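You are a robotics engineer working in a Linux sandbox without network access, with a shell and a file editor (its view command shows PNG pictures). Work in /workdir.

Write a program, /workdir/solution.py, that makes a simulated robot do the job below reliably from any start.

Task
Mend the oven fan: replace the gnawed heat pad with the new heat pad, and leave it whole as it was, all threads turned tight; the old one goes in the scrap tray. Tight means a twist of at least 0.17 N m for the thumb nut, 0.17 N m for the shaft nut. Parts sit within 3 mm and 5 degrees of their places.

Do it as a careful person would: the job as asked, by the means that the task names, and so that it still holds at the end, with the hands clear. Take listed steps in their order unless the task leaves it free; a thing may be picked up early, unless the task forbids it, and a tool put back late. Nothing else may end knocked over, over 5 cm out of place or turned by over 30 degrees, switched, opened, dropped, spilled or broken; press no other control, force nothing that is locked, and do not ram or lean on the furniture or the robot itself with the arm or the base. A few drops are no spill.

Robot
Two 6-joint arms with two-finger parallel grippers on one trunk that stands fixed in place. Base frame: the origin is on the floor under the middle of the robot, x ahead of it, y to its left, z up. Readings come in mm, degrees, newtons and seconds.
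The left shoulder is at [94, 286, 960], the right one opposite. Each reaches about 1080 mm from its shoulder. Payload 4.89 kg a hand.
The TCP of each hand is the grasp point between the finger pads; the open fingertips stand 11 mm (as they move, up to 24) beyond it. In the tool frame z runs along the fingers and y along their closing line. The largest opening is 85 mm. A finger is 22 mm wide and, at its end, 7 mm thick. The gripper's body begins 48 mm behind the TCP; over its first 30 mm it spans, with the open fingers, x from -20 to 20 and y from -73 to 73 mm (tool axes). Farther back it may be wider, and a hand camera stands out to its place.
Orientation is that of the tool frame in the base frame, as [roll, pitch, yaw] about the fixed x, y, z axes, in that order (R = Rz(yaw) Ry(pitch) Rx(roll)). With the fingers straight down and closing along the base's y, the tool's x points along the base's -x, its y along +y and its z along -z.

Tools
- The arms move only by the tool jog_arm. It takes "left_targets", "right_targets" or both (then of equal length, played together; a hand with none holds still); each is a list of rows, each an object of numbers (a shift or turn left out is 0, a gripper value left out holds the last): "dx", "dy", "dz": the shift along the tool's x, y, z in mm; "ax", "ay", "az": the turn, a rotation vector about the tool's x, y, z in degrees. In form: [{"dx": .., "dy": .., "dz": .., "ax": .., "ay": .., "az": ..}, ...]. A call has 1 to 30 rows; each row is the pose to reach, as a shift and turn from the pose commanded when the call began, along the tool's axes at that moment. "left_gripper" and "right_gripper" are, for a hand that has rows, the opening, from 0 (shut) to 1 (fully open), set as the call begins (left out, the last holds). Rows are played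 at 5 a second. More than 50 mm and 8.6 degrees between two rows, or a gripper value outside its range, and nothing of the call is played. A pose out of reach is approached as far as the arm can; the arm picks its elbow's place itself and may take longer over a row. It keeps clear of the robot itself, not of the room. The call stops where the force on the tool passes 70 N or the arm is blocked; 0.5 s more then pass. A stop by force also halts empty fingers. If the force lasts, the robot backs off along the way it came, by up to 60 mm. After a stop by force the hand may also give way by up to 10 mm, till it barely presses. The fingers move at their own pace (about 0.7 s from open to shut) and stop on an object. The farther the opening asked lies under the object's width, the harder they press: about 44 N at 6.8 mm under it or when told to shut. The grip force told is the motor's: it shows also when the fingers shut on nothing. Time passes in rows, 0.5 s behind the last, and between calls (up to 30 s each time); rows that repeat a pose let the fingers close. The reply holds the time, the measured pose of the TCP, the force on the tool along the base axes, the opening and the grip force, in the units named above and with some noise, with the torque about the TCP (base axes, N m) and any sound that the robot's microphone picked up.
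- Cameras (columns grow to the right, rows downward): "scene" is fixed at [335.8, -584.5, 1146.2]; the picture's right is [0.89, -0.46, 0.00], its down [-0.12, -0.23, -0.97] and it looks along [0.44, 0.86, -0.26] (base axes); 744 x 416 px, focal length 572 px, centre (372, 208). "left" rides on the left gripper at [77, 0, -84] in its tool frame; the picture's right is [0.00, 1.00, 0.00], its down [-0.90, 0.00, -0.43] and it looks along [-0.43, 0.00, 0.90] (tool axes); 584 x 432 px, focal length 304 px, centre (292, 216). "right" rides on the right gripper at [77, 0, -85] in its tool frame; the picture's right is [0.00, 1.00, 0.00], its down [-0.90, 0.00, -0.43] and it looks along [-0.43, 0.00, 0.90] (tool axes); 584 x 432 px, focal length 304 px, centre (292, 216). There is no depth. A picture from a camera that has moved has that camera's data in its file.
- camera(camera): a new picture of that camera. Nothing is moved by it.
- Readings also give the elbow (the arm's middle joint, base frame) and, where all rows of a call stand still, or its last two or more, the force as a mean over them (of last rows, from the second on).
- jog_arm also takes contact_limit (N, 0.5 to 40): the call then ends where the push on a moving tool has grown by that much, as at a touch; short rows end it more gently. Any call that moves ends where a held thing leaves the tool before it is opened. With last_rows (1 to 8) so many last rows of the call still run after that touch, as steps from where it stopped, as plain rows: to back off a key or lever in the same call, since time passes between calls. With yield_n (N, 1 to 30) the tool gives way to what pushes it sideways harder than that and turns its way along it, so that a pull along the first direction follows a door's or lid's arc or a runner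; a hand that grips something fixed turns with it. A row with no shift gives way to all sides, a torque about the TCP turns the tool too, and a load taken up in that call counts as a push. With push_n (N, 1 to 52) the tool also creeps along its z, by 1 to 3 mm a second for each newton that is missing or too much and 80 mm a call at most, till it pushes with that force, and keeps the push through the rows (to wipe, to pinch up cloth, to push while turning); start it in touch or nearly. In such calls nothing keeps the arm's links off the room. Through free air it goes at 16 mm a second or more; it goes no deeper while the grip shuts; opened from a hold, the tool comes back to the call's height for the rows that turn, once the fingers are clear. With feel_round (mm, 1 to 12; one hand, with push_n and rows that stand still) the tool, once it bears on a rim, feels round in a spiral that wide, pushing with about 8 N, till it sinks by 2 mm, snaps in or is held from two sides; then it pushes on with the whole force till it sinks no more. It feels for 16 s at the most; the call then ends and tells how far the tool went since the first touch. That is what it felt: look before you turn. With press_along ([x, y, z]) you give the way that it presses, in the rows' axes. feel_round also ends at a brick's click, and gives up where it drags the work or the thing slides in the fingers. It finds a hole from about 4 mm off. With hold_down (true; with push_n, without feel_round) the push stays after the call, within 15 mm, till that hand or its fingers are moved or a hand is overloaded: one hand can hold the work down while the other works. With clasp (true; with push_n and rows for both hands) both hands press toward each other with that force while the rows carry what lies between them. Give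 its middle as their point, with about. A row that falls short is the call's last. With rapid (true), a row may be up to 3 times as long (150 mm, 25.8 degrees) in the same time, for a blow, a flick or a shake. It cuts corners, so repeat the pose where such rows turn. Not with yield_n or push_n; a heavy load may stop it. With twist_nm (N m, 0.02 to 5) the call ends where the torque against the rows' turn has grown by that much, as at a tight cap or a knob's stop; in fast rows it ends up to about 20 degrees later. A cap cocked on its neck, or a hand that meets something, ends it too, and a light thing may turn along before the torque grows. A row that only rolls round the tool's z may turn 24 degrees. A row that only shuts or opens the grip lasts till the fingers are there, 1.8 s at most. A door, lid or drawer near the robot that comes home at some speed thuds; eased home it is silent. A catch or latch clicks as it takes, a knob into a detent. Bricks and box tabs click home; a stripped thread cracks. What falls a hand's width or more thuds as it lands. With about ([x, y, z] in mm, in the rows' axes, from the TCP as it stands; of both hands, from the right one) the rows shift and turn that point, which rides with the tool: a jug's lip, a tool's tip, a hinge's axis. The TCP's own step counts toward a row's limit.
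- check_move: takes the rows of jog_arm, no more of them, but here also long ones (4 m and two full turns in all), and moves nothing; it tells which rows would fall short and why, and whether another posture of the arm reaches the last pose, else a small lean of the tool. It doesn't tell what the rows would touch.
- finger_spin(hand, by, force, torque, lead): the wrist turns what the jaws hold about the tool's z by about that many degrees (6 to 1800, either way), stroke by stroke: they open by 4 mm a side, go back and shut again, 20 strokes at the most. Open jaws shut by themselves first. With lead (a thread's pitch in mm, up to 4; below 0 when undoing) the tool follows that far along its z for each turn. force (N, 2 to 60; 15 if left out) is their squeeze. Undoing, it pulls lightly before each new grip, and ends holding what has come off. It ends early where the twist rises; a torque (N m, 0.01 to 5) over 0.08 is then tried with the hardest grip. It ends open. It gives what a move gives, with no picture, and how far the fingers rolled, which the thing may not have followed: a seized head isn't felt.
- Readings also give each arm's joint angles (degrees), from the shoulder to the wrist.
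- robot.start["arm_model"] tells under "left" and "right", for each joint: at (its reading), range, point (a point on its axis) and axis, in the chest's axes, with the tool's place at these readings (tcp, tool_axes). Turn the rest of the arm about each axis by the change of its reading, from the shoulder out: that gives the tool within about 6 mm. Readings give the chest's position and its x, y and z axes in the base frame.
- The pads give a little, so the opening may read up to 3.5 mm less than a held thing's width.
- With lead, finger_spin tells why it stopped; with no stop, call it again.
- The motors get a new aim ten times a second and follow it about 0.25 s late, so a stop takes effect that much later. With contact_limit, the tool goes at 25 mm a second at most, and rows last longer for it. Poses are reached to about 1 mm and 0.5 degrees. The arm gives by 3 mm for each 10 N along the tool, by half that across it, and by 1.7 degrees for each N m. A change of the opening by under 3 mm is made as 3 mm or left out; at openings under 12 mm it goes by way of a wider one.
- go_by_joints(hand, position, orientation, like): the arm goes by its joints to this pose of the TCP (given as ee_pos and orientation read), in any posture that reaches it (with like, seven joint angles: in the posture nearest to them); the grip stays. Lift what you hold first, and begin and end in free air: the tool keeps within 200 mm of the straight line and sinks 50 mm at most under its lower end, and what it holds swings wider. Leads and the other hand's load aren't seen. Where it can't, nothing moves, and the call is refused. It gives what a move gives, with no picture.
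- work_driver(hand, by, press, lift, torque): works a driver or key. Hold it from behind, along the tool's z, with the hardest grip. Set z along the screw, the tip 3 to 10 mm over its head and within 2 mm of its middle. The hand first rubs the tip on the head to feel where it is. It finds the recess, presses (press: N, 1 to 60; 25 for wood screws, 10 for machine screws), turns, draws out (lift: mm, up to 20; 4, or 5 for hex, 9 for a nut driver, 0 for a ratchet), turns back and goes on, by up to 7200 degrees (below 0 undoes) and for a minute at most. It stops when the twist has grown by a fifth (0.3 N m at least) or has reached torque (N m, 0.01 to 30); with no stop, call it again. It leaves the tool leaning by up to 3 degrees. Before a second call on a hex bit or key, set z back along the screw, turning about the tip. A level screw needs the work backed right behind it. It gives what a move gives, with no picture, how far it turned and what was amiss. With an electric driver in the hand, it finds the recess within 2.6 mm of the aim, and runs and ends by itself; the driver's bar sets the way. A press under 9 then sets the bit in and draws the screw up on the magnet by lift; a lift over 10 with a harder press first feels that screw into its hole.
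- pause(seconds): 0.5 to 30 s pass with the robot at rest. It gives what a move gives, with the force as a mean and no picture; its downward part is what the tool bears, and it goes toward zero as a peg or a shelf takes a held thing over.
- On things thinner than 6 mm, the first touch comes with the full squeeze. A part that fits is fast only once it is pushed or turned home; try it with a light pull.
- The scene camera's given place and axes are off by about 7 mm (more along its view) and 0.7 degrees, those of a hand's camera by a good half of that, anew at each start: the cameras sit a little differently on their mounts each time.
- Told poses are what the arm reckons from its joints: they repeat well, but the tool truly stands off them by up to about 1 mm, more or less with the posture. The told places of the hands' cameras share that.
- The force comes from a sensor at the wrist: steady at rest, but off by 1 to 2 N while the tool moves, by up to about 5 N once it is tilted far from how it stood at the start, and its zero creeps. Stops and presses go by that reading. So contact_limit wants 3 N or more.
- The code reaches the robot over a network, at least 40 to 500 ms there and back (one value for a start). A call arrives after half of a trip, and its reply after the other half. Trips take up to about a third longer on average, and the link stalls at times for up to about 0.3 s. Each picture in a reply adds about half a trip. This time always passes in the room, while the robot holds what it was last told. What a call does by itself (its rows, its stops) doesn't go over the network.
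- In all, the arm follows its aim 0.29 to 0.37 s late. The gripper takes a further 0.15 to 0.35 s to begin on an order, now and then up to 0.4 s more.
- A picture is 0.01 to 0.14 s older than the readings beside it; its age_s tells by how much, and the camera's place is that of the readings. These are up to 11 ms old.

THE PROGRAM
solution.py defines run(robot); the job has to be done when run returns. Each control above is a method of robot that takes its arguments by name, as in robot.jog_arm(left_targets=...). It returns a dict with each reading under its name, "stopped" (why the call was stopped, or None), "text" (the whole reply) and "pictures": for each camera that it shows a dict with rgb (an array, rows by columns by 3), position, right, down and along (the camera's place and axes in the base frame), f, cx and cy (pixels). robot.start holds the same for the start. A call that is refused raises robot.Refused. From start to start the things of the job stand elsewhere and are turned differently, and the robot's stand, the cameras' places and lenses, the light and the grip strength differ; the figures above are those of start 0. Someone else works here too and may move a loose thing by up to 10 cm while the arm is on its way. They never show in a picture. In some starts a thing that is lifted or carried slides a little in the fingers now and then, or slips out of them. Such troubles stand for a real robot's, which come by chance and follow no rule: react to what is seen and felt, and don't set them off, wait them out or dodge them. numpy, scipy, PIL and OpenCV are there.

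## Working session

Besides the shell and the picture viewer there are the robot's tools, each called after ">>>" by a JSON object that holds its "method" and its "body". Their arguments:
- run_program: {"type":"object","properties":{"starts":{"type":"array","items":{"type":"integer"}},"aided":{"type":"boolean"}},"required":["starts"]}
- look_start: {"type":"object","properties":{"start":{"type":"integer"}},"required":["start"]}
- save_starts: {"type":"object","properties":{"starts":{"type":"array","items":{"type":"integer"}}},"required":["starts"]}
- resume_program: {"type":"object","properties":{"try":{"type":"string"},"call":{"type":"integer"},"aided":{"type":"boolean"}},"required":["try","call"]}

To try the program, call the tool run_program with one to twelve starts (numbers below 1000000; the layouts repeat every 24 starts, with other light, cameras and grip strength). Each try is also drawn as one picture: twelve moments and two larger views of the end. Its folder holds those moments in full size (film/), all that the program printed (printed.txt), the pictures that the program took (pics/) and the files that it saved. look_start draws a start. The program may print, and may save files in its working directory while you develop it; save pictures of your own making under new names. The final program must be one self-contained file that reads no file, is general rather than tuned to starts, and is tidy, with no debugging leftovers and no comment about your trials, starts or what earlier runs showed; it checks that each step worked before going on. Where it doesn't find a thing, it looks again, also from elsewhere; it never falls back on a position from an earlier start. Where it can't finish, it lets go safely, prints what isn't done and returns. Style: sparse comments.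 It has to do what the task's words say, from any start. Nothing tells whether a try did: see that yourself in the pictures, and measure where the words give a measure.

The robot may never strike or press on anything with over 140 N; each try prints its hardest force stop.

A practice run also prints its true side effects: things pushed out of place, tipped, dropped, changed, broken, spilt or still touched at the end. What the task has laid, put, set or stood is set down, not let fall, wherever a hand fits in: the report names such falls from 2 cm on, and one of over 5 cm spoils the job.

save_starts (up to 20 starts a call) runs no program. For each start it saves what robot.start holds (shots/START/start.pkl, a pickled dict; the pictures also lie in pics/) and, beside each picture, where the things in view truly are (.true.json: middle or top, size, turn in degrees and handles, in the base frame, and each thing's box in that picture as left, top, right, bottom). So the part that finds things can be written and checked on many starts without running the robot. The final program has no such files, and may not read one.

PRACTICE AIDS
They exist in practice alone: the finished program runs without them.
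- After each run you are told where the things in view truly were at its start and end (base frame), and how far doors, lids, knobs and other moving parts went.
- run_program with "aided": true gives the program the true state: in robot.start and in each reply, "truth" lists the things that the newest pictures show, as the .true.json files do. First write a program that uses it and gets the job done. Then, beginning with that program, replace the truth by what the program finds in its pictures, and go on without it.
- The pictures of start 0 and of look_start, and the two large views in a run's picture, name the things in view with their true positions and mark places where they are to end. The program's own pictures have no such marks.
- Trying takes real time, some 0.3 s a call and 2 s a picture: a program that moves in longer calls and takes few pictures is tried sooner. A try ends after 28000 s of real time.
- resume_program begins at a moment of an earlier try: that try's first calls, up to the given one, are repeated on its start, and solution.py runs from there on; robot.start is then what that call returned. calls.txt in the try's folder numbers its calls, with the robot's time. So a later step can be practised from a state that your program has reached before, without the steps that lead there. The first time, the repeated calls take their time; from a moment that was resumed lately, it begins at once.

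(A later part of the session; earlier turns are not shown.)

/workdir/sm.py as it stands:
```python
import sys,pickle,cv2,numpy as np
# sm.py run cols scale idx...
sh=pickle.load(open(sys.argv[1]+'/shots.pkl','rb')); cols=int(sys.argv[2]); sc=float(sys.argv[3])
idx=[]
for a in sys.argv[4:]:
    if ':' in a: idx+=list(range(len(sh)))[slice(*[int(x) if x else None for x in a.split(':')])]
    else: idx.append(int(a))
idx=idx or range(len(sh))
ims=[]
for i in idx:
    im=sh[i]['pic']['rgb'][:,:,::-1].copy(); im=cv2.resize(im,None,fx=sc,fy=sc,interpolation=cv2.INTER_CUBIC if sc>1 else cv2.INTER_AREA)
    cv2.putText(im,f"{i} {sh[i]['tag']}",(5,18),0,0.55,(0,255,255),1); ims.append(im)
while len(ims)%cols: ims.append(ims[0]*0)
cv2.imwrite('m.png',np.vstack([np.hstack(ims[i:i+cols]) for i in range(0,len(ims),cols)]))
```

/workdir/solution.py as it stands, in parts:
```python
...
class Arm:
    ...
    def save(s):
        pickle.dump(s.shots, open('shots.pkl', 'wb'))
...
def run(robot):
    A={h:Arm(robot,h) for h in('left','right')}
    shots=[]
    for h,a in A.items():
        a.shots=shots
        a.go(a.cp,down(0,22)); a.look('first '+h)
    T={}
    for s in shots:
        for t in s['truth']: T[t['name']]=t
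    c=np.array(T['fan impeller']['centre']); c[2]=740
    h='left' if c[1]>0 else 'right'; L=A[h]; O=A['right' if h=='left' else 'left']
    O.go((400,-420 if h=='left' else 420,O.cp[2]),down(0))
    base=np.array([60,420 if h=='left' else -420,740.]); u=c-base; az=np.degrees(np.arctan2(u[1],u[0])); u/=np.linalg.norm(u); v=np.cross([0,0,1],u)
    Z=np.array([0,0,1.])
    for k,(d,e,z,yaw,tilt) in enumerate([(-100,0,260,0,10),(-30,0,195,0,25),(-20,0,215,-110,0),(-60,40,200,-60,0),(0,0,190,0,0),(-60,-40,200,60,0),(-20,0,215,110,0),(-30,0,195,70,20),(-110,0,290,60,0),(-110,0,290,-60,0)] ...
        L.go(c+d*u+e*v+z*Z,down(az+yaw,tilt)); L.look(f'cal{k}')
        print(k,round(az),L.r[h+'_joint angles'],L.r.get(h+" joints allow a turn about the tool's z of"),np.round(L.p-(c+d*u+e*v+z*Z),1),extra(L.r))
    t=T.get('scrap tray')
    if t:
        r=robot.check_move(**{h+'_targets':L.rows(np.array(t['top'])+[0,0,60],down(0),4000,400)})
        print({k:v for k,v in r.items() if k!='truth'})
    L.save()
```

>>> {"method": "run_program", "body": {"starts": [24,25,26,27,28,29,30,31,32,33,34,35], "aided": true}}

```text
start 24: the program crashed; ended at 34 s after 25 calls; force stops 0; side effects: none; picture: runs/015_start24/film.png
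truly, at the start (base frame, mm): new heat pad middle [715.0, 146.0, 746.0], turned 67.0 degrees; clamp plate middle [818.0, 247.0, 831.0], turned -90.0 degrees; fan impeller middle [818.0, 247.0, 859.0], turned -90.0 degrees; thumb nut middle [818.0, 195.0, 833.0], turned -90.0 degrees; shaft nut middle [818.0, 247.0, 877.0], turned -90.0 degrees; gnawed heat pad middle [818.0, 247.0, 816.0], turned -90.0 degrees; scrap tray top [827.0, -40.0, 744.0], turned -90.0 degrees; scrap tray middle [827.0, -40.0, 752.0], turned -90.0 degrees
truly, at the end (base frame, mm): new heat pad middle [715.0, 146.0, 746.0], turned 67.0 degrees; clamp plate middle [818.0, 247.0, 831.0], turned -90.0 degrees; fan impeller middle [818.0, 247.0, 859.0], turned -90.0 degrees; thumb nut middle [818.0, 299.0, 833.0], turned -90.0 degrees; thumb nut middle [818.0, 195.0, 833.0], turned -90.0 degrees; shaft nut middle [818.0, 247.0, 877.0], turned -90.0 degrees; gnawed heat pad middle [818.0, 247.0, 816.0], turned -90.0 degrees; scrap tray top [827.0, -40.0, 744.0], turned -90.0 degrees; oven fan leaflet middle [1096.0, 306.0, 873.0], turned -80.0 degrees; scrap tray middle [827.0, -40.0, 752.0], turned -90.0 degrees
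0 -13 [0.8, 21.4, 0.0, 88.6, 119.8, 88.2, -11.8] [160.0, -180.0] [0.8 0.3 0.1] 
1 -13 [0.9, 29.9, 0.0, 93.3, 147.5, 84.9, -10.8] [160.0, -180.0] [-0.9  0.1  0.2] 
2 -13 [2.6, 38.5, 0.0, 65.7, 104.5, 89.9, -120.2] [50.0, -290.0] [ 0.3  0.4 -0.1] 
3 -13 [-1.1, 33.7, 0.0, 75.9, 109.8, 90.1, -73.9] [100.0, -250.0] [-0.   0.6  0.5] 
4 -13 [2.9, 42.4, 0.0, 62.6, 105.2, 89.8, -10.0] [160.0, -180.0] [0.  0.2 0. ] 
5 -13 [5.2, 33.8, 0.0, 75.7, 109.6, 89.7, 52.4] [220.0, -120.0] [ 0.3 -0.5  0.1] 
6 -13 [2.6, 38.7, 0.0, 65.3, 104.0, 89.7, 99.8] [270.0, -70.0] [ 0.5 -0.5 -0.2] 
7 -13 [8.4, 36.4, 0.0, 76.7, 121.6, 108.2, 64.2] [240.0, -110.0] [0.2 0.2 0.3] 
8 -13 [1.4, 23.5, 0.0, 78.0, 101.7, 90.3, 48.5] [220.0, -120.0] [0.6 0.4 0. ] 
9 -13 [1.3, 23.5, 0.0, 78.0, 101.6, 90.0, -71.7] [100.0, -240.0] [ 0.1 -0.2  0. ] 
Traceback (most recent call last):
  File "solution.py", line 106, in run
    r=robot.check_move(**{h+'_targets':L.rows(np.array(t['top'])+[0,0,60],down(0),4000,400)})
                                                       ~^^^^^^^
KeyError: 'top'

start 25: the program crashed; ended at 35 s after 25 calls; force stops 0; side effects: none; picture: runs/015_start25/film.png
truly, at the start (base frame, mm): new heat pad middle [725.0, 221.0, 746.0], turned 113.0 degrees; clamp plate middle [818.0, 297.0, 831.0], turned -90.0 degrees; fan impeller middle [818.0, 297.0, 859.0], turned -90.0 degrees; thumb nut middle [818.0, 349.0, 833.0], turned -90.0 degrees; thumb nut middle [818.0, 245.0, 833.0], turned -90.0 degrees; shaft nut middle [818.0, 297.0, 877.0], turned -90.0 degrees; gnawed heat pad middle [818.0, 297.0, 816.0], turned -90.0 degrees; scrap tray top [780.0, 16.0, 744.0], turned -67.0 degrees; scrap tray middle [780.0, 16.0, 752.0], turned -67.0 degrees
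truly, at the end (base frame, mm): new heat pad middle [725.0, 221.0, 746.0], turned 113.0 degrees; clamp plate middle [818.0, 297.0, 831.0], turned -90.0 degrees; fan impeller middle [818.0, 297.0, 859.0], turned -90.0 degrees; thumb nut middle [818.0, 349.0, 833.0], turned -90.0 degrees; thumb nut middle [818.0, 245.0, 833.0], turned -90.0 degrees; shaft nut middle [818.0, 297.0, 877.0], turned -90.0 degrees; gnawed heat pad middle [818.0, 297.0, 816.0], turned -90.0 degrees; scrap tray top [780.0, 16.0, 744.0], turned -67.0 degrees; scrap tray middle [780.0, 16.0, 752.0], turned -67.0 degrees; oven fan leaflet middle [1090.0, 375.0, 873.0], turned -103.0 degrees
0 -9 [-3.3, 19.9, 0.0, 90.6, 120.4, 87.7, -12.3] [160.0, -180.0] [-0.4  0.9  0.5] 
1 -9 [-3.0, 28.8, 0.0, 95.1, 148.4, 85.0, -11.1] [160.0, -180.0] [-0.1  0.5  0.5] 
2 -9 [-1.2, 37.3, 0.0, 67.7, 104.9, 89.8, -120.4] [50.0, -290.0] [ 0.4  0.4 -0.3] 
3 -9 [-4.9, 32.6, 0.0, 77.7, 110.3, 90.0, -73.8] [100.0, -250.0] [0.3 0.1 0.3] 
4 -9 [-0.8, 41.2, 0.0, 64.7, 105.9, 90.0, -9.9] [160.0, -180.0] [ 0.5 -0.1 -0.6] 
5 -9 [1.6, 32.3, 0.0, 78.3, 111.0, 90.1, 52.2] [220.0, -120.0] [-0.7  0.3  0.3] 
6 -9 [-1.1, 37.3, 0.0, 67.7, 104.9, 89.9, 99.4] [270.0, -70.0] [ 0.2 -0.2  0. ] 
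7 -9 [4.6, 35.1, 0.0, 78.9, 122.5, 108.0, 63.9] [240.0, -110.0] [0.2 0.5 0.1] 
8 -9 [-2.5, 22.1, 0.0, 80.1, 102.4, 90.0, 48.3] [220.0, -120.0] [-0.  -0.4 -0.6] 
9 -9 [-2.5, 22.1, 0.0, 80.0, 102.3, 90.1, -71.8] [100.0, -240.0] [-0.2 -0.1  0.2] 
Traceback (most recent call last):
  File "solution.py", line 106, in run
    r=robot.check_move(**{h+'_targets':L.rows(np.array(t['top'])+[0,0,60],down(0),4000,400)})
                                                       ~^^^^^^^
KeyError: 'top'

start 26: the program ran to its end; ended at 40 s after 26 calls; force stops 0; side effects: none; picture: runs/015_start26/film.png
truly, at the start (base frame, mm): new heat pad middle [739.0, 176.0, 746.0], turned 160.0 degrees; clamp plate middle [818.0, 297.0, 831.0], turned -90.0 degrees; fan impeller middle [818.0, 297.0, 859.0], turned -90.0 degrees; thumb nut middle [818.0, 349.0, 833.0], turned -90.0 degrees; thumb nut middle [818.0, 245.0, 833.0], turned -90.0 degrees; shaft nut middle [818.0, 297.0, 877.0], turned -90.0 degrees; gnawed heat pad middle [818.0, 297.0, 816.0], turned -90.0 degrees; scrap tray top [917.0, 48.0, 744.0], turned -97.0 degrees
truly, at the end (base frame, mm): new heat pad middle [739.0, 176.0, 746.0], turned 160.0 degrees; clamp plate middle [818.0, 297.0, 831.0], turned -90.0 degrees; fan impeller middle [818.0, 297.0, 859.0], turned -90.0 degrees; thumb nut middle [818.0, 349.0, 833.0], turned -90.0 degrees; thumb nut middle [818.0, 245.0, 833.0], turned -90.0 degrees; shaft nut middle [818.0, 297.0, 877.0], turned -90.0 degrees; gnawed heat pad middle [818.0, 297.0, 816.0], turned -90.0 degrees; scrap tray top [917.0, 48.0, 744.0], turned -97.0 degrees; scrap tray middle [917.0, 48.0, 752.0], turned -97.0 degrees
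0 -9 [-3.2, 20.0, 0.0, 90.5, 120.3, 88.0, -12.2] [160.0, -180.0] [0.  1.  1.3] 
1 -9 [-3.0, 28.8, 0.0, 95.0, 147.9, 84.8, -11.1] [160.0, -180.0] [-0.8  0.1  0.1] 
2 -9 [-1.2, 37.0, 0.0, 68.0, 105.2, 89.8, -120.2] [50.0, -290.0] [-0.5  0.5  0.4] 
3 -9 [-4.8, 32.6, 0.0, 77.8, 110.5, 90.0, -74.2] [100.0, -250.0] [ 0.6 -1.  -0.2] 
4 -9 [-0.8, 41.2, 0.0, 64.9, 106.0, 90.1, -10.2] [160.0, -180.0] [ 0.3  0.2 -0.7] 
5 -9 [1.6, 32.5, 0.0, 77.9, 110.7, 90.1, 52.4] [220.0, -120.0] [ 0.2 -0.8 -0.3] 
6 -9 [-1.1, 37.3, 0.0, 67.6, 104.8, 90.1, 99.8] [270.0, -70.0] [ 0.2 -0.1  0.3] 
7 -9 [4.6, 35.1, 0.0, 79.0, 122.7, 108.0, 63.9] [240.0, -110.0] [-0.1  0.1 -0.2] 
8 -9 [-2.6, 21.9, 0.0, 80.3, 102.6, 89.9, 48.2] [220.0, -120.0] [-0.3  0.7  0.1] 
9 -9 [-2.6, 22.3, 0.0, 79.7, 101.9, 89.9, -71.6] [100.0, -240.0] [-0.1  0.2 -0.2] 
{'stopped': None, 'text': 'left hand would fall short: row 1 (row 1: joint 3 at its end (1 is at the shoulder); short by 16.0 mm and 3.0 degrees; no clear posture reaches the last pose from here; it does with the tool turned by [0.0, -30.0, 0.0] degrees about the base axes)', 'left hand would fall short': 'row 1 (row 1: joint 3 at its end (1 is at the shoulder); short by 16.0 mm and 3.0 degrees; no clear posture reaches the last pose from here; it does with the tool turned by [0.0, -30.0, 0.0] degrees about the base axes)', 'pictures': {}}

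start 27: the program ran to its end; ended at 36 s after 26 calls; force stops 0; side effects: none; picture: runs/015_start27/film.png
truly, at the start (base frame, mm): new heat pad middle [769.0, -121.0, 746.0], turned 39.0 degrees; clamp plate middle [894.0, -121.0, 831.0], turned -135.0 degrees; fan impeller middle [894.0, -121.0, 859.0], turned -135.0 degrees; thumb nut middle [858.0, -158.0, 833.0], turned -135.0 degrees; shaft nut middle [894.0, -121.0, 877.0], turned -135.0 degrees; gnawed heat pad middle [894.0, -121.0, 816.0], turned -135.0 degrees; scrap tray top [827.0, -271.0, 744.0], turned -163.0 degrees
truly, at the end (base frame, mm): new heat pad middle [769.0, -121.0, 746.0], turned 39.0 degrees; clamp plate middle [894.0, -121.0, 831.0], turned -135.0 degrees; fan impeller middle [894.0, -121.0, 859.0], turned -135.0 degrees; thumb nut middle [858.0, -158.0, 833.0], turned -135.0 degrees; shaft nut middle [894.0, -121.0, 877.0], turned -135.0 degrees; gnawed heat pad middle [894.0, -121.0, 816.0], turned -135.0 degrees; scrap tray top [827.0, -271.0, 744.0], turned -163.0 degrees; scrap tray middle [827.0, -271.0, 752.0], turned -163.0 degrees
0 20 [9.4, 36.0, 0.0, 66.2, 112.1, 88.4, -10.1] [180.0, -160.0] [-0.1  0.2 -0.4] 
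1 20 [9.5, 43.3, 0.0, 70.3, 138.2, 85.7, -9.2] [180.0, -160.0] [-0.2 -0.5  0.2] 
2 20 [10.8, 59.1, 0.0, 28.1, 87.1, 89.9, 101.0] [70.0, -270.0] [ 0.  -0.1  0. ] 
3 20 [13.2, 50.4, 0.0, 46.7, 97.1, 90.0, 53.4] [120.0, -220.0] [0.6 0.1 0. ] 
4 20 [11.0, 65.1, 0.0, 20.0, 85.0, 90.0, -8.8] [180.0, -160.0] [ 0.  -0.4  0.1] 
5 20 [7.6, 50.4, 0.0, 46.8, 97.1, 89.9, -72.1] [240.0, -100.0] [-0.3  0.3  0. ] 
6 20 [10.9, 58.8, 0.0, 28.9, 87.7, 90.1, -118.9] [290.0, -50.0] [-0.6  0.  -0.4] 
7 20 [5.0, 51.6, 0.0, 47.9, 101.6, 70.0, -84.2] [260.0, -90.0] [-0.1 -0.3  0.3] 
8 20 [9.7, 39.8, 0.0, 52.4, 92.4, 89.7, -70.2] [240.0, -100.0] [ 0.7 -0.1 -0.3] 
9 20 [9.8, 39.9, 0.0, 52.2, 92.1, 90.0, 50.1] [120.0, -220.0] [-0.1 -0.5 -0.3] 
{'stopped': None, 'text': 'every row is in reach', 'every row is in reach': '', 'pictures': {}}

start 28: the program ran to its end; ended at 36 s after 26 calls; force stops 0; side effects: none; picture: runs/015_start28/film.png
truly, at the start (base frame, mm): new heat pad middle [682.0, 175.0, 746.0], turned 84.0 degrees; clamp plate middle [818.0, 347.0, 831.0], turned -90.0 degrees; fan impeller middle [818.0, 347.0, 859.0], turned -90.0 degrees; thumb nut middle [818.0, 399.0, 833.0], turned -90.0 degrees; thumb nut middle [818.0, 295.0, 833.0], turned -90.0 degrees; shaft nut middle [818.0, 347.0, 877.0], turned -90.0 degrees; gnawed heat pad middle [818.0, 347.0, 816.0], turned -90.0 degrees; scrap tray top [855.0, 86.0, 744.0], turned -117.0 degrees
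truly, at the end (base frame, mm): new heat pad middle [682.0, 175.0, 746.0], turned 84.0 degrees; clamp plate middle [818.0, 347.0, 831.0], turned -90.0 degrees; fan impeller middle [818.0, 347.0, 859.0], turned -90.0 degrees; thumb nut middle [818.0, 399.0, 833.0], turned -90.0 degrees; shaft nut middle [818.0, 347.0, 877.0], turned -90.0 degrees; gnawed heat pad middle [818.0, 347.0, 816.0], turned -90.0 degrees; scrap tray top [855.0, 86.0, 744.0], turned -117.0 degrees; scrap tray middle [855.0, 86.0, 752.0], turned -117.0 degrees
0 -6 [-7.0, 19.4, 0.0, 91.5, 120.3, 87.8, -12.2] [160.0, -180.0] [-0.4 -0.3 -1.3] 
1 -6 [-6.9, 28.1, 0.0, 96.1, 148.4, 84.8, -11.1] [160.0, -180.0] [-0.3  0.3  0.3] 
2 -6 [-4.9, 36.2, 0.0, 69.6, 106.1, 90.1, -120.3] [50.0, -290.0] [-0.3 -0.1 -0.1] 
3 -6 [-8.8, 31.6, 0.0, 79.4, 111.3, 90.0, -74.4] [100.0, -250.0] [0.2 0.3 0.2] 
4 -6 [-4.6, 40.3, 0.0, 66.3, 106.4, 90.1, -10.1] [160.0, -180.0] [ 0.   0.2 -0.5] 
5 -6 [-2.1, 31.7, 0.0, 79.1, 110.9, 90.2, 52.2] [220.0, -120.0] [0.2 0.2 0.3] 
6 -6 [-5.0, 36.3, 0.0, 69.3, 105.6, 89.9, 99.5] [270.0, -70.0] [0.2 0.5 0. ] 
7 -6 [0.9, 34.3, 0.0, 80.5, 123.3, 108.1, 64.1] [240.0, -110.0] [-0.6 -0.3 -0.1] 
8 -6 [-6.3, 21.3, 0.0, 81.1, 102.5, 90.0, 48.1] [220.0, -120.0] [-0.5 -0.4  0.1] 
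9 -6 [-6.4, 21.3, 0.0, 81.1, 102.5, 90.1, -71.9] [100.0, -240.0] [ 0.1  0.3 -0.1] 
{'stopped': None, 'text': 'every row is in reach', 'every row is in reach': '', 'pictures': {}}

start 29: the program ran to its end; ended at 32 s after 26 calls; force stops 0; side effects: none; picture: runs/015_start29/film.png
truly, at the start (base frame, mm): new heat pad middle [709.0, 42.0, 746.0], turned 53.0 degrees; clamp plate middle [818.0, 347.0, 831.0], turned -90.0 degrees; fan impeller middle [818.0, 347.0, 859.0], turned -90.0 degrees; thumb nut middle [818.0, 399.0, 833.0], turned -90.0 degrees; thumb nut middle [818.0, 295.0, 833.0], turned -90.0 degrees; shaft nut middle [818.0, 347.0, 877.0], turned -90.0 degrees; gnawed heat pad middle [818.0, 347.0, 816.0], turned -90.0 degrees; scrap tray top [854.0, 130.0, 744.0], turned -85.0 degrees
truly, at the end (base frame, mm): new heat pad middle [709.0, 42.0, 746.0], turned 53.0 degrees; clamp plate middle [818.0, 347.0, 831.0], turned -90.0 degrees; fan impeller middle [818.0, 347.0, 859.0], turned -90.0 degrees; thumb nut middle [818.0, 399.0, 833.0], turned -90.0 degrees; thumb nut middle [818.0, 295.0, 833.0], turned -90.0 degrees; shaft nut middle [818.0, 347.0, 877.0], turned -90.0 degrees; gnawed heat pad middle [818.0, 347.0, 816.0], turned -90.0 degrees; scrap tray top [854.0, 130.0, 744.0], turned -85.0 degrees; scrap tray middle [854.0, 130.0, 752.0], turned -85.0 degrees; oven fan leaflet middle [1079.0, 302.0, 873.0], turned -78.0 degrees
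0 -6 [-7.1, 19.2, 0.0, 91.6, 120.4, 87.8, -12.4] [160.0, -180.0] [-0.4  1.1  0.8] 
1 -6 [-6.9, 28.2, 0.0, 96.3, 149.1, 84.6, -11.2] [160.0, -180.0] [0.4 0.  0.5] 
2 -6 [-4.9, 36.5, 0.0, 69.0, 105.3, 89.9, -120.3] [50.0, -290.0] [ 0.3 -0.7 -0.2] 
3 -6 [-8.8, 31.7, 0.0, 79.2, 110.9, 89.9, -74.4] [100.0, -250.0] [-0.   0.2  0.6] 
4 -6 [-4.6, 40.3, 0.0, 66.4, 106.7, 90.0, -10.0] [160.0, -180.0] [ 0.1 -0.3 -0.6] 
5 -6 [-2.2, 31.6, 0.0, 79.4, 111.2, 90.2, 52.3] [220.0, -120.0] [-0.   0.5  0.2] 
6 -6 [-4.9, 36.5, 0.0, 69.1, 105.4, 90.1, 99.9] [270.0, -70.0] [-0.1 -0.  -0.8] 
7 -6 [0.9, 34.2, 0.0, 80.5, 123.5, 108.0, 63.7] [240.0, -110.0] [-0.2  0.   0. ] 
8 -6 [-6.3, 21.4, 0.0, 81.0, 102.4, 90.1, 48.2] [220.0, -120.0] [ 0.3  0.2 -0.2] 
9 -6 [-6.4, 21.4, 0.0, 81.0, 102.4, 89.9, -71.8] [100.0, -240.0] [ 0.5 -0.3  0. ] 
{'stopped': None, 'text': 'every row is in reach', 'every row is in reach': '', 'pictures': {}}

start 30: the program ran to its end; ended at 32 s after 26 calls; force stops 0; side effects: none; picture: runs/015_start30/film.png
truly, at the start (base frame, mm): new heat pad middle [727.0, -40.0, 746.0], turned 40.0 degrees; clamp plate middle [818.0, 247.0, 831.0], turned -90.0 degrees; fan impeller middle [818.0, 247.0, 859.0], turned -90.0 degrees; thumb nut middle [818.0, 299.0, 833.0], turned -90.0 degrees; thumb nut middle [818.0, 195.0, 833.0], turned -90.0 degrees; shaft nut middle [818.0, 247.0, 877.0], turned -90.0 degrees; gnawed heat pad middle [818.0, 247.0, 816.0], turned -90.0 degrees; scrap tray top [912.0, 83.0, 744.0], turned -98.0 degrees
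truly, at the end (base frame, mm): new heat pad middle [727.0, -40.0, 746.0], turned 40.0 degrees; clamp plate middle [818.0, 247.0, 831.0], turned -90.0 degrees; fan impeller middle [818.0, 247.0, 859.0], turned -90.0 degrees; thumb nut middle [818.0, 299.0, 833.0], turned -90.0 degrees; shaft nut middle [818.0, 247.0, 877.0], turned -90.0 degrees; gnawed heat pad middle [818.0, 247.0, 816.0], turned -90.0 degrees; scrap tray top [912.0, 83.0, 744.0], turned -98.0 degrees; scrap tray middle [912.0, 83.0, 752.0], turned -98.0 degrees
0 -13 [0.7, 21.4, 0.0, 88.7, 119.8, 87.8, -12.0] [160.0, -180.0] [ 0.3 -1.   0.3] 
1 -13 [0.8, 30.0, 0.0, 93.2, 147.5, 84.8, -11.0] [160.0, -180.0] [-0.2 -0.1  0.7] 
2 -13 [2.7, 38.5, 0.0, 65.6, 104.2, 90.2, -120.4] [50.0, -290.0] [-0.   0.5  0.3] 
3 -13 [-1.1, 33.8, 0.0, 75.8, 109.8, 90.1, -73.8] [100.0, -250.0] [0.3 0.2 0. ] 
4 -13 [3.0, 42.7, 0.0, 62.1, 104.6, 90.1, -9.7] [160.0, -180.0] [ 0.8 -0.2  0.4] 
5 -13 [5.3, 33.7, 0.0, 75.9, 109.8, 89.9, 52.4] [220.0, -120.0] [-0.4  0.1  0.5] 
6 -13 [2.7, 38.7, 0.0, 65.3, 103.9, 90.0, 99.8] [270.0, -70.0] [-0.4 -0.3 -0.3] 
7 -13 [8.3, 36.3, 0.0, 77.1, 122.2, 108.0, 64.2] [240.0, -110.0] [ 0.  -0.2 -0.1] 
8 -13 [1.2, 23.4, 0.0, 78.1, 101.9, 89.9, 48.3] [220.0, -120.0] [0.6 0.2 0.2] 
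9 -13 [1.2, 23.7, 0.0, 77.5, 100.9, 89.9, -71.6] [100.0, -240.0] [0.5 0.1 0. ] 
{'stopped': None, 'text': 'every row is in reach', 'every row is in reach': '', 'pictures': {}}

start 31: the program ran to its end; ended at 31 s after 26 calls; force stops 0; side effects: none; picture: runs/015_start31/film.png
truly, at the start (base frame, mm): new heat pad middle [768.0, 264.0, 746.0], turned -77.0 degrees; clamp plate middle [868.0, 347.0, 831.0], turned -90.0 degrees; fan impeller middle [868.0, 347.0, 859.0], turned -90.0 degrees; thumb nut middle [868.0, 399.0, 833.0], turned -90.0 degrees; thumb nut middle [868.0, 295.0, 833.0], turned -90.0 degrees; shaft nut middle [868.0, 347.0, 877.0], turned -90.0 degrees; gnawed heat pad middle [868.0, 347.0, 816.0], turned -90.0 degrees; scrap tray top [955.0, 92.0, 744.0], turned -96.0 degrees
truly, at the end (base frame, mm): new heat pad middle [768.0, 264.0, 746.0], turned -77.0 degrees; clamp plate middle [868.0, 347.0, 831.0], turned -90.0 degrees; fan impeller middle [868.0, 347.0, 859.0], turned -90.0 degrees; thumb nut middle [868.0, 399.0, 833.0], turned -90.0 degrees; thumb nut middle [868.0, 295.0, 833.0], turned -90.0 degrees; shaft nut middle [868.0, 347.0, 877.0], turned -90.0 degrees; gnawed heat pad middle [868.0, 347.0, 816.0], turned -90.0 degrees; scrap tray top [955.0, 92.0, 744.0], turned -96.0 degrees; scrap tray middle [955.0, 92.0, 752.0], turned -96.0 degrees
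0 -5 [-6.3, 25.8, 0.0, 82.1, 117.5, 88.3, -11.4] [160.0, -180.0] [ 0.1 -0.2  0.3] 
1 -5 [-6.2, 34.0, 0.0, 86.5, 144.9, 85.3, -10.4] [160.0, -180.0] [ 0.2 -0.3  0.6] 
2 -5 [-4.6, 43.6, 0.0, 56.8, 100.7, 90.0, -119.7] [50.0, -290.0] [-0.1  0.1  0.9] 
3 -5 [-8.1, 38.5, 0.0, 68.0, 106.6, 90.1, -73.0] [100.0, -240.0] [ 0.2  0.3 -0.6] 
4 -5 [-4.4, 47.9, 0.0, 52.7, 100.5, 89.9, -9.6] [160.0, -180.0] [0.1 0.1 0.6] 
5 -5 [-2.1, 38.3, 0.0, 68.3, 106.9, 90.0, 52.7] [220.0, -120.0] [-0.   0.3 -0.5] 
6 -5 [-4.5, 43.7, 0.0, 56.5, 100.3, 90.0, 100.4] [270.0, -70.0] [-0.2 -0.4  0.3] 
7 -5 [0.9, 41.0, 0.0, 68.8, 118.1, 108.3, 64.4] [240.0, -110.0] [ 0.3 -0.2  0.1] 
8 -5 [-6.0, 28.2, 0.0, 71.0, 99.2, 89.7, 49.0] [220.0, -120.0] [-0.2  0.3 -0.2] 
9 -5 [-5.9, 28.3, 0.0, 70.9, 99.1, 89.9, -71.2] [100.0, -240.0] [0.1 0.3 0. ] 
{'stopped': None, 'text': 'left hand would fall short: row 1 (row 1: joint 3 at its end (1 is at the shoulder); short by 48.0 mm and 8.0 degrees; no clear posture reaches the last pose from here; it does with the tool turned by [0.0, -30.0, 0.0] degrees about the base axes)', 'left hand would fall short': 'row 1 (row 1: joint 3 at its end (1 is at the shoulder); short by 48.0 mm and 8.0 degrees; no clear posture reaches the last pose from here; it does with the tool turned by [0.0, -30.0, 0.0] degrees about the base axes)', 'pictures': {}}

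start 32: the program ran to its end; ended at 31 s after 26 calls; force stops 0; side effects: none; picture: runs/015_start32/film.png
truly, at the start (base frame, mm): new heat pad middle [710.0, -12.0, 746.0], turned -46.0 degrees; clamp plate middle [818.0, 297.0, 831.0], turned -90.0 degrees; fan impeller middle [818.0, 297.0, 859.0], turned -90.0 degrees; thumb nut middle [818.0, 349.0, 833.0], turned -90.0 degrees; thumb nut middle [818.0, 245.0, 833.0], turned -90.0 degrees; shaft nut middle [818.0, 297.0, 877.0], turned -90.0 degrees; gnawed heat pad middle [818.0, 297.0, 816.0], turned -90.0 degrees; scrap tray top [887.0, 20.0, 744.0], turned -111.0 degrees
truly, at the end (base frame, mm): new heat pad middle [710.0, -12.0, 746.0], turned -46.0 degrees; clamp plate middle [818.0, 297.0, 831.0], turned -90.0 degrees; fan impeller middle [818.0, 297.0, 859.0], turned -90.0 degrees; thumb nut middle [818.0, 349.0, 833.0], turned -90.0 degrees; thumb nut middle [818.0, 245.0, 833.0], turned -90.0 degrees; shaft nut middle [818.0, 297.0, 877.0], turned -90.0 degrees; gnawed heat pad middle [818.0, 297.0, 816.0], turned -90.0 degrees; scrap tray top [887.0, 20.0, 744.0], turned -111.0 degrees; scrap tray middle [887.0, 20.0, 752.0], turned -111.0 degrees
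0 -9 [-3.2, 20.0, 0.0, 90.5, 120.2, 87.7, -12.2] [160.0, -180.0] [-0.4 -0.4  0.2] 
1 -9 [-2.9, 28.9, 0.0, 95.1, 148.4, 84.9, -11.1] [160.0, -180.0] [ 0.  -0.6 -0.2] 
2 -9 [-1.2, 37.1, 0.0, 68.1, 105.3, 90.0, -120.1] [50.0, -290.0] [-0.1  0.7 -0.2] 
3 -9 [-4.9, 32.5, 0.0, 77.9, 110.4, 90.2, -74.2] [100.0, -250.0] [-0.3  0.7  0.1] 
4 -9 [-0.8, 41.1, 0.0, 64.9, 106.1, 90.1, -10.0] [160.0, -180.0] [0.7 0.4 0.3] 
5 -9 [1.6, 32.6, 0.0, 77.7, 110.4, 90.1, 52.6] [220.0, -120.0] [ 0.4 -0.3  0.2] 
6 -9 [-1.1, 37.3, 0.0, 67.6, 104.7, 90.0, 99.6] [270.0, -70.0] [-0.1 -0.1  0.1] 
7 -9 [4.6, 35.1, 0.0, 79.0, 122.6, 108.1, 63.9] [240.0, -110.0] [-0.1  0.4  0.6] 
8 -9 [-2.5, 22.2, 0.0, 79.7, 102.0, 90.0, 48.3] [220.0, -120.0] [ 0.3 -0.5  0.4] 
9 -9 [-2.6, 22.3, 0.0, 79.6, 101.7, 89.9, -71.8] [100.0, -240.0] [-0.  -0.1 -0.3] 
{'stopped': None, 'text': 'every row is in reach', 'every row is in reach': '', 'pictures': {}}

start 33: the program ran to its end; ended at 29 s after 26 calls; force stops 0; side effects: none; picture: runs/015_start33/film.png
truly, at the start (base frame, mm): new heat pad middle [800.0, 72.0, 746.0], turned 68.0 degrees; clamp plate middle [918.0, 347.0, 831.0], turned -90.0 degrees; fan impeller middle [918.0, 347.0, 859.0], turned -90.0 degrees; thumb nut middle [918.0, 295.0, 833.0], turned -90.0 degrees; shaft nut middle [918.0, 347.0, 877.0], turned -90.0 degrees; gnawed heat pad middle [918.0, 347.0, 816.0], turned -90.0 degrees; scrap tray top [930.0, 77.0, 744.0], turned -93.0 degrees
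truly, at the end (base frame, mm): new heat pad middle [800.0, 72.0, 746.0], turned 68.0 degrees; clamp plate middle [918.0, 347.0, 831.0], turned -90.0 degrees; fan impeller middle [918.0, 347.0, 859.0], turned -90.0 degrees; thumb nut middle [918.0, 399.0, 833.0], turned -90.0 degrees; thumb nut middle [918.0, 295.0, 833.0], turned -90.0 degrees; shaft nut middle [918.0, 347.0, 877.0], turned -90.0 degrees; gnawed heat pad middle [918.0, 347.0, 816.0], turned -90.0 degrees; scrap tray top [930.0, 77.0, 744.0], turned -93.0 degrees; scrap tray middle [930.0, 77.0, 752.0], turned -93.0 degrees; oven fan leaflet middle [1186.0, 335.0, 873.0], turned -106.0 degrees
0 -5 [-5.9, 32.7, 0.0, 71.6, 113.8, 88.2, -10.6] [160.0, -180.0] [ 0.3  0.3 -1.4] 
1 -5 [-5.7, 40.0, 0.0, 75.9, 140.5, 85.7, -9.7] [160.0, -180.0] [-0.   0.4  0.8] 
2 -5 [-4.3, 52.7, 0.0, 40.2, 93.1, 90.0, -119.3] [50.0, -290.0] [0.1 0.7 0.5] 
3 -5 [-7.6, 45.8, 0.0, 55.1, 101.1, 90.0, -72.4] [100.0, -240.0] [-0.2  0.2  0.1] 
4 -5 [-4.0, 57.4, 0.0, 35.1, 92.7, 90.1, -9.0] [160.0, -180.0] [-0.3 -0.6  0.2] 
5 -5 [-1.9, 45.9, 0.0, 55.1, 101.1, 89.9, 53.4] [220.0, -120.0] [ 0.2 -0.3 -0.2] 
6 -5 [-4.3, 53.1, 0.0, 39.4, 92.3, 89.9, 100.7] [270.0, -70.0] [ 0.3  0.1 -0.1] 
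7 -5 [0.8, 48.0, 0.0, 56.2, 112.7, 108.1, 64.6] [240.0, -110.0] [-0.  -0.   1.2] 
8 -5 [-5.4, 35.6, 0.0, 59.4, 95.2, 90.0, 49.7] [220.0, -120.0] [-0.1 -0.4 -0.3] 
9 -5 [-5.5, 35.9, 0.0, 58.7, 94.4, 89.8, -70.3] [100.0, -240.0] [ 0.4 -0.  -0.3] 
{'stopped': None, 'text': 'left hand would fall short: row 1 (row 1: joint 3 at its end (1 is at the shoulder); short by 23.0 mm and 4.0 degrees; no clear posture reaches the last pose from here; it does with the tool turned by [0.0, -30.0, 0.0] degrees about the base axes)', 'left hand would fall short': 'row 1 (row 1: joint 3 at its end (1 is at the shoulder); short by 23.0 mm and 4.0 degrees; no clear posture reaches the last pose from here; it does with the tool turned by [0.0, -30.0, 0.0] degrees about the base axes)', 'pictures': {}}

start 34: the program crashed; ended at 40 s after 25 calls; force stops 0; side effects: none; picture: runs/015_start34/film.png
truly, at the start (base frame, mm): new heat pad middle [930.0, 418.0, 746.0], turned -80.0 degrees; clamp plate middle [868.0, 297.0, 831.0], turned -90.0 degrees; fan impeller middle [868.0, 297.0, 859.0], turned -90.0 degrees; thumb nut middle [868.0, 349.0, 833.0], turned -90.0 degrees; thumb nut middle [868.0, 245.0, 833.0], turned -90.0 degrees; shaft nut middle [868.0, 297.0, 877.0], turned -90.0 degrees; gnawed heat pad middle [868.0, 297.0, 816.0], turned -90.0 degrees; scrap tray top [814.0, 84.0, 744.0], turned -152.0 degrees; scrap tray middle [814.0, 84.0, 752.0], turned -152.0 degrees
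truly, at the end (base frame, mm): new heat pad middle [930.0, 418.0, 746.0], turned -80.0 degrees; clamp plate middle [868.0, 297.0, 831.0], turned -90.0 degrees; fan impeller middle [868.0, 297.0, 859.0], turned -90.0 degrees; thumb nut middle [868.0, 349.0, 833.0], turned -90.0 degrees; thumb nut middle [868.0, 245.0, 833.0], turned -90.0 degrees; shaft nut middle [868.0, 297.0, 877.0], turned -90.0 degrees; gnawed heat pad middle [868.0, 297.0, 816.0], turned -90.0 degrees; scrap tray top [814.0, 84.0, 744.0], turned -152.0 degrees; scrap tray middle [814.0, 84.0, 752.0], turned -152.0 degrees
0 -9 [-2.9, 26.4, 0.0, 81.3, 117.7, 87.9, -11.0] [160.0, -180.0] [-0.2  0.4  0.6] 
1 -9 [-2.6, 34.6, 0.0, 85.2, 144.2, 85.6, -10.4] [160.0, -180.0] [-0.3  0.7  1.1] 
2 -9 [-1.1, 44.7, 0.0, 54.8, 99.6, 89.9, -119.7] [50.0, -290.0] [-0.3  0.2  0.2] 
3 -9 [-4.6, 39.4, 0.0, 66.2, 105.4, 89.9, -73.4] [100.0, -240.0] [0.4 0.1 0.7] 
4 -9 [-0.7, 48.9, 0.0, 50.8, 99.8, 90.1, -9.1] [160.0, -180.0] [ 0.5 -0.4  0.5] 
5 -9 [1.5, 39.1, 0.0, 67.0, 106.4, 90.0, 52.7] [220.0, -120.0] [-0.7 -0.4 -0.6] 
6 -9 [-1.0, 44.8, 0.0, 54.8, 99.6, 89.9, 100.5] [270.0, -70.0] [-0.1 -0.4 -0.1] 
7 -9 [4.3, 41.6, 0.0, 67.8, 117.9, 108.0, 64.3] [240.0, -110.0] [-0.3  0.2  0.1] 
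8 -9 [-2.2, 29.1, 0.0, 69.6, 99.0, 90.1, 49.2] [220.0, -120.0] [ 1.  -0.3 -0.1] 
9 -9 [-2.3, 29.2, 0.0, 69.5, 98.7, 90.0, -70.9] [100.0, -240.0] [ 0.7  0.1 -0.4] 
Traceback (most recent call last):
  File "solution.py", line 106, in run
    r=robot.check_move(**{h+'_targets':L.rows(np.array(t['top'])+[0,0,60],down(0),4000,400)})
                                                       ~^^^^^^^
KeyError: 'top'

start 35: the program ran to its end; ended at 33 s after 26 calls; force stops 0; side effects: none; picture: runs/015_start35/film.png
truly, at the start (base frame, mm): new heat pad middle [708.0, 194.0, 746.0], turned -65.0 degrees; clamp plate middle [818.0, 247.0, 831.0], turned -90.0 degrees; fan impeller middle [818.0, 247.0, 859.0], turned -90.0 degrees; thumb nut middle [818.0, 299.0, 833.0], turned -90.0 degrees; thumb nut middle [818.0, 195.0, 833.0], turned -90.0 degrees; shaft nut middle [818.0, 247.0, 877.0], turned -90.0 degrees; gnawed heat pad middle [818.0, 247.0, 816.0], turned -90.0 degrees; scrap tray top [827.0, -45.0, 744.0], turned -86.0 degrees
truly, at the end (base frame, mm): new heat pad middle [708.0, 194.0, 746.0], turned -65.0 degrees; clamp plate middle [818.0, 247.0, 831.0], turned -90.0 degrees; fan impeller middle [818.0, 247.0, 859.0], turned -90.0 degrees; thumb nut middle [818.0, 299.0, 833.0], turned -90.0 degrees; thumb nut middle [818.0, 195.0, 833.0], turned -90.0 degrees; shaft nut middle [818.0, 247.0, 877.0], turned -90.0 degrees; gnawed heat pad middle [818.0, 247.0, 816.0], turned -90.0 degrees; scrap tray top [827.0, -45.0, 744.0], turned -86.0 degrees; oven fan leaflet middle [1097.0, 211.0, 873.0], turned -78.0 degrees; scrap tray middle [827.0, -45.0, 752.0], turned -86.0 degrees
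0 -13 [0.5, 21.2, 0.0, 88.9, 119.8, 87.8, -12.0] [160.0, -180.0] [-0.2  1.3 -0.3] 
1 -13 [0.8, 30.0, 0.0, 93.3, 147.9, 84.9, -10.8] [160.0, -180.0] [0.1 0.2 0.2] 
2 -13 [2.6, 38.6, 0.0, 65.5, 104.2, 90.0, -120.5] [50.0, -290.0] [0.3 0.6 0.3] 
3 -13 [-1.1, 33.7, 0.0, 75.9, 109.8, 89.9, -73.7] [100.0, -250.0] [-0.3 -0.   0.3] 
4 -13 [3.0, 42.6, 0.0, 62.4, 104.9, 90.1, -10.1] [160.0, -180.0] [ 0.  -0.3 -0.5] 
5 -13 [5.4, 33.7, 0.0, 75.9, 110.0, 90.2, 52.5] [220.0, -120.0] [ 0.1 -0.2 -0.2] 
6 -13 [2.7, 38.7, 0.0, 65.3, 103.9, 90.2, 100.0] [270.0, -70.0] [-0.1 -0.1 -0.7] 
7 -13 [8.3, 36.4, 0.0, 76.8, 121.6, 108.1, 64.0] [240.0, -110.0] [-0.1  0.7 -0.3] 
8 -13 [1.3, 23.5, 0.0, 78.0, 101.7, 90.1, 48.5] [220.0, -120.0] [0.6 0.2 0.3] 
9 -13 [1.2, 23.5, 0.0, 77.9, 101.4, 89.9, -71.9] [100.0, -240.0] [0.3 0.  0.3] 
{'stopped': None, 'text': 'every row is in reach', 'every row is in reach': '', 'pictures': {}}
```

```bash
cd /workdir; python - <<'E'
s=open('solution.py').read()
i=s.index("        print(k,round(az)"); s=s[:i]+"    L.save()\n"
open('solution.py','w').write(s)
E
python sm.py runs/015_start27 4 0.7; ls runs/015_start24/pics | head -30; cat runs/015_start24/pics/*003*.json
```

```text
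000_left.json
000_left.png
000_right.json
000_right.png
000_scene.json
000_scene.png
002_left.json
002_left.png
004_right.json
004_right.png
008_left.json
008_left.png
010_left.json
010_left.png
013_left.json
013_left.png
015_left.json
015_left.png
018_left.json
018_left.png
020_left.json
020_left.png
023_left.json
023_left.png
025_left.json
025_left.png
027_left.json
027_left.png
030_left.json
030_left.pngcat: 'runs/015_start24/pics/*003*.json': No such file or directory
```

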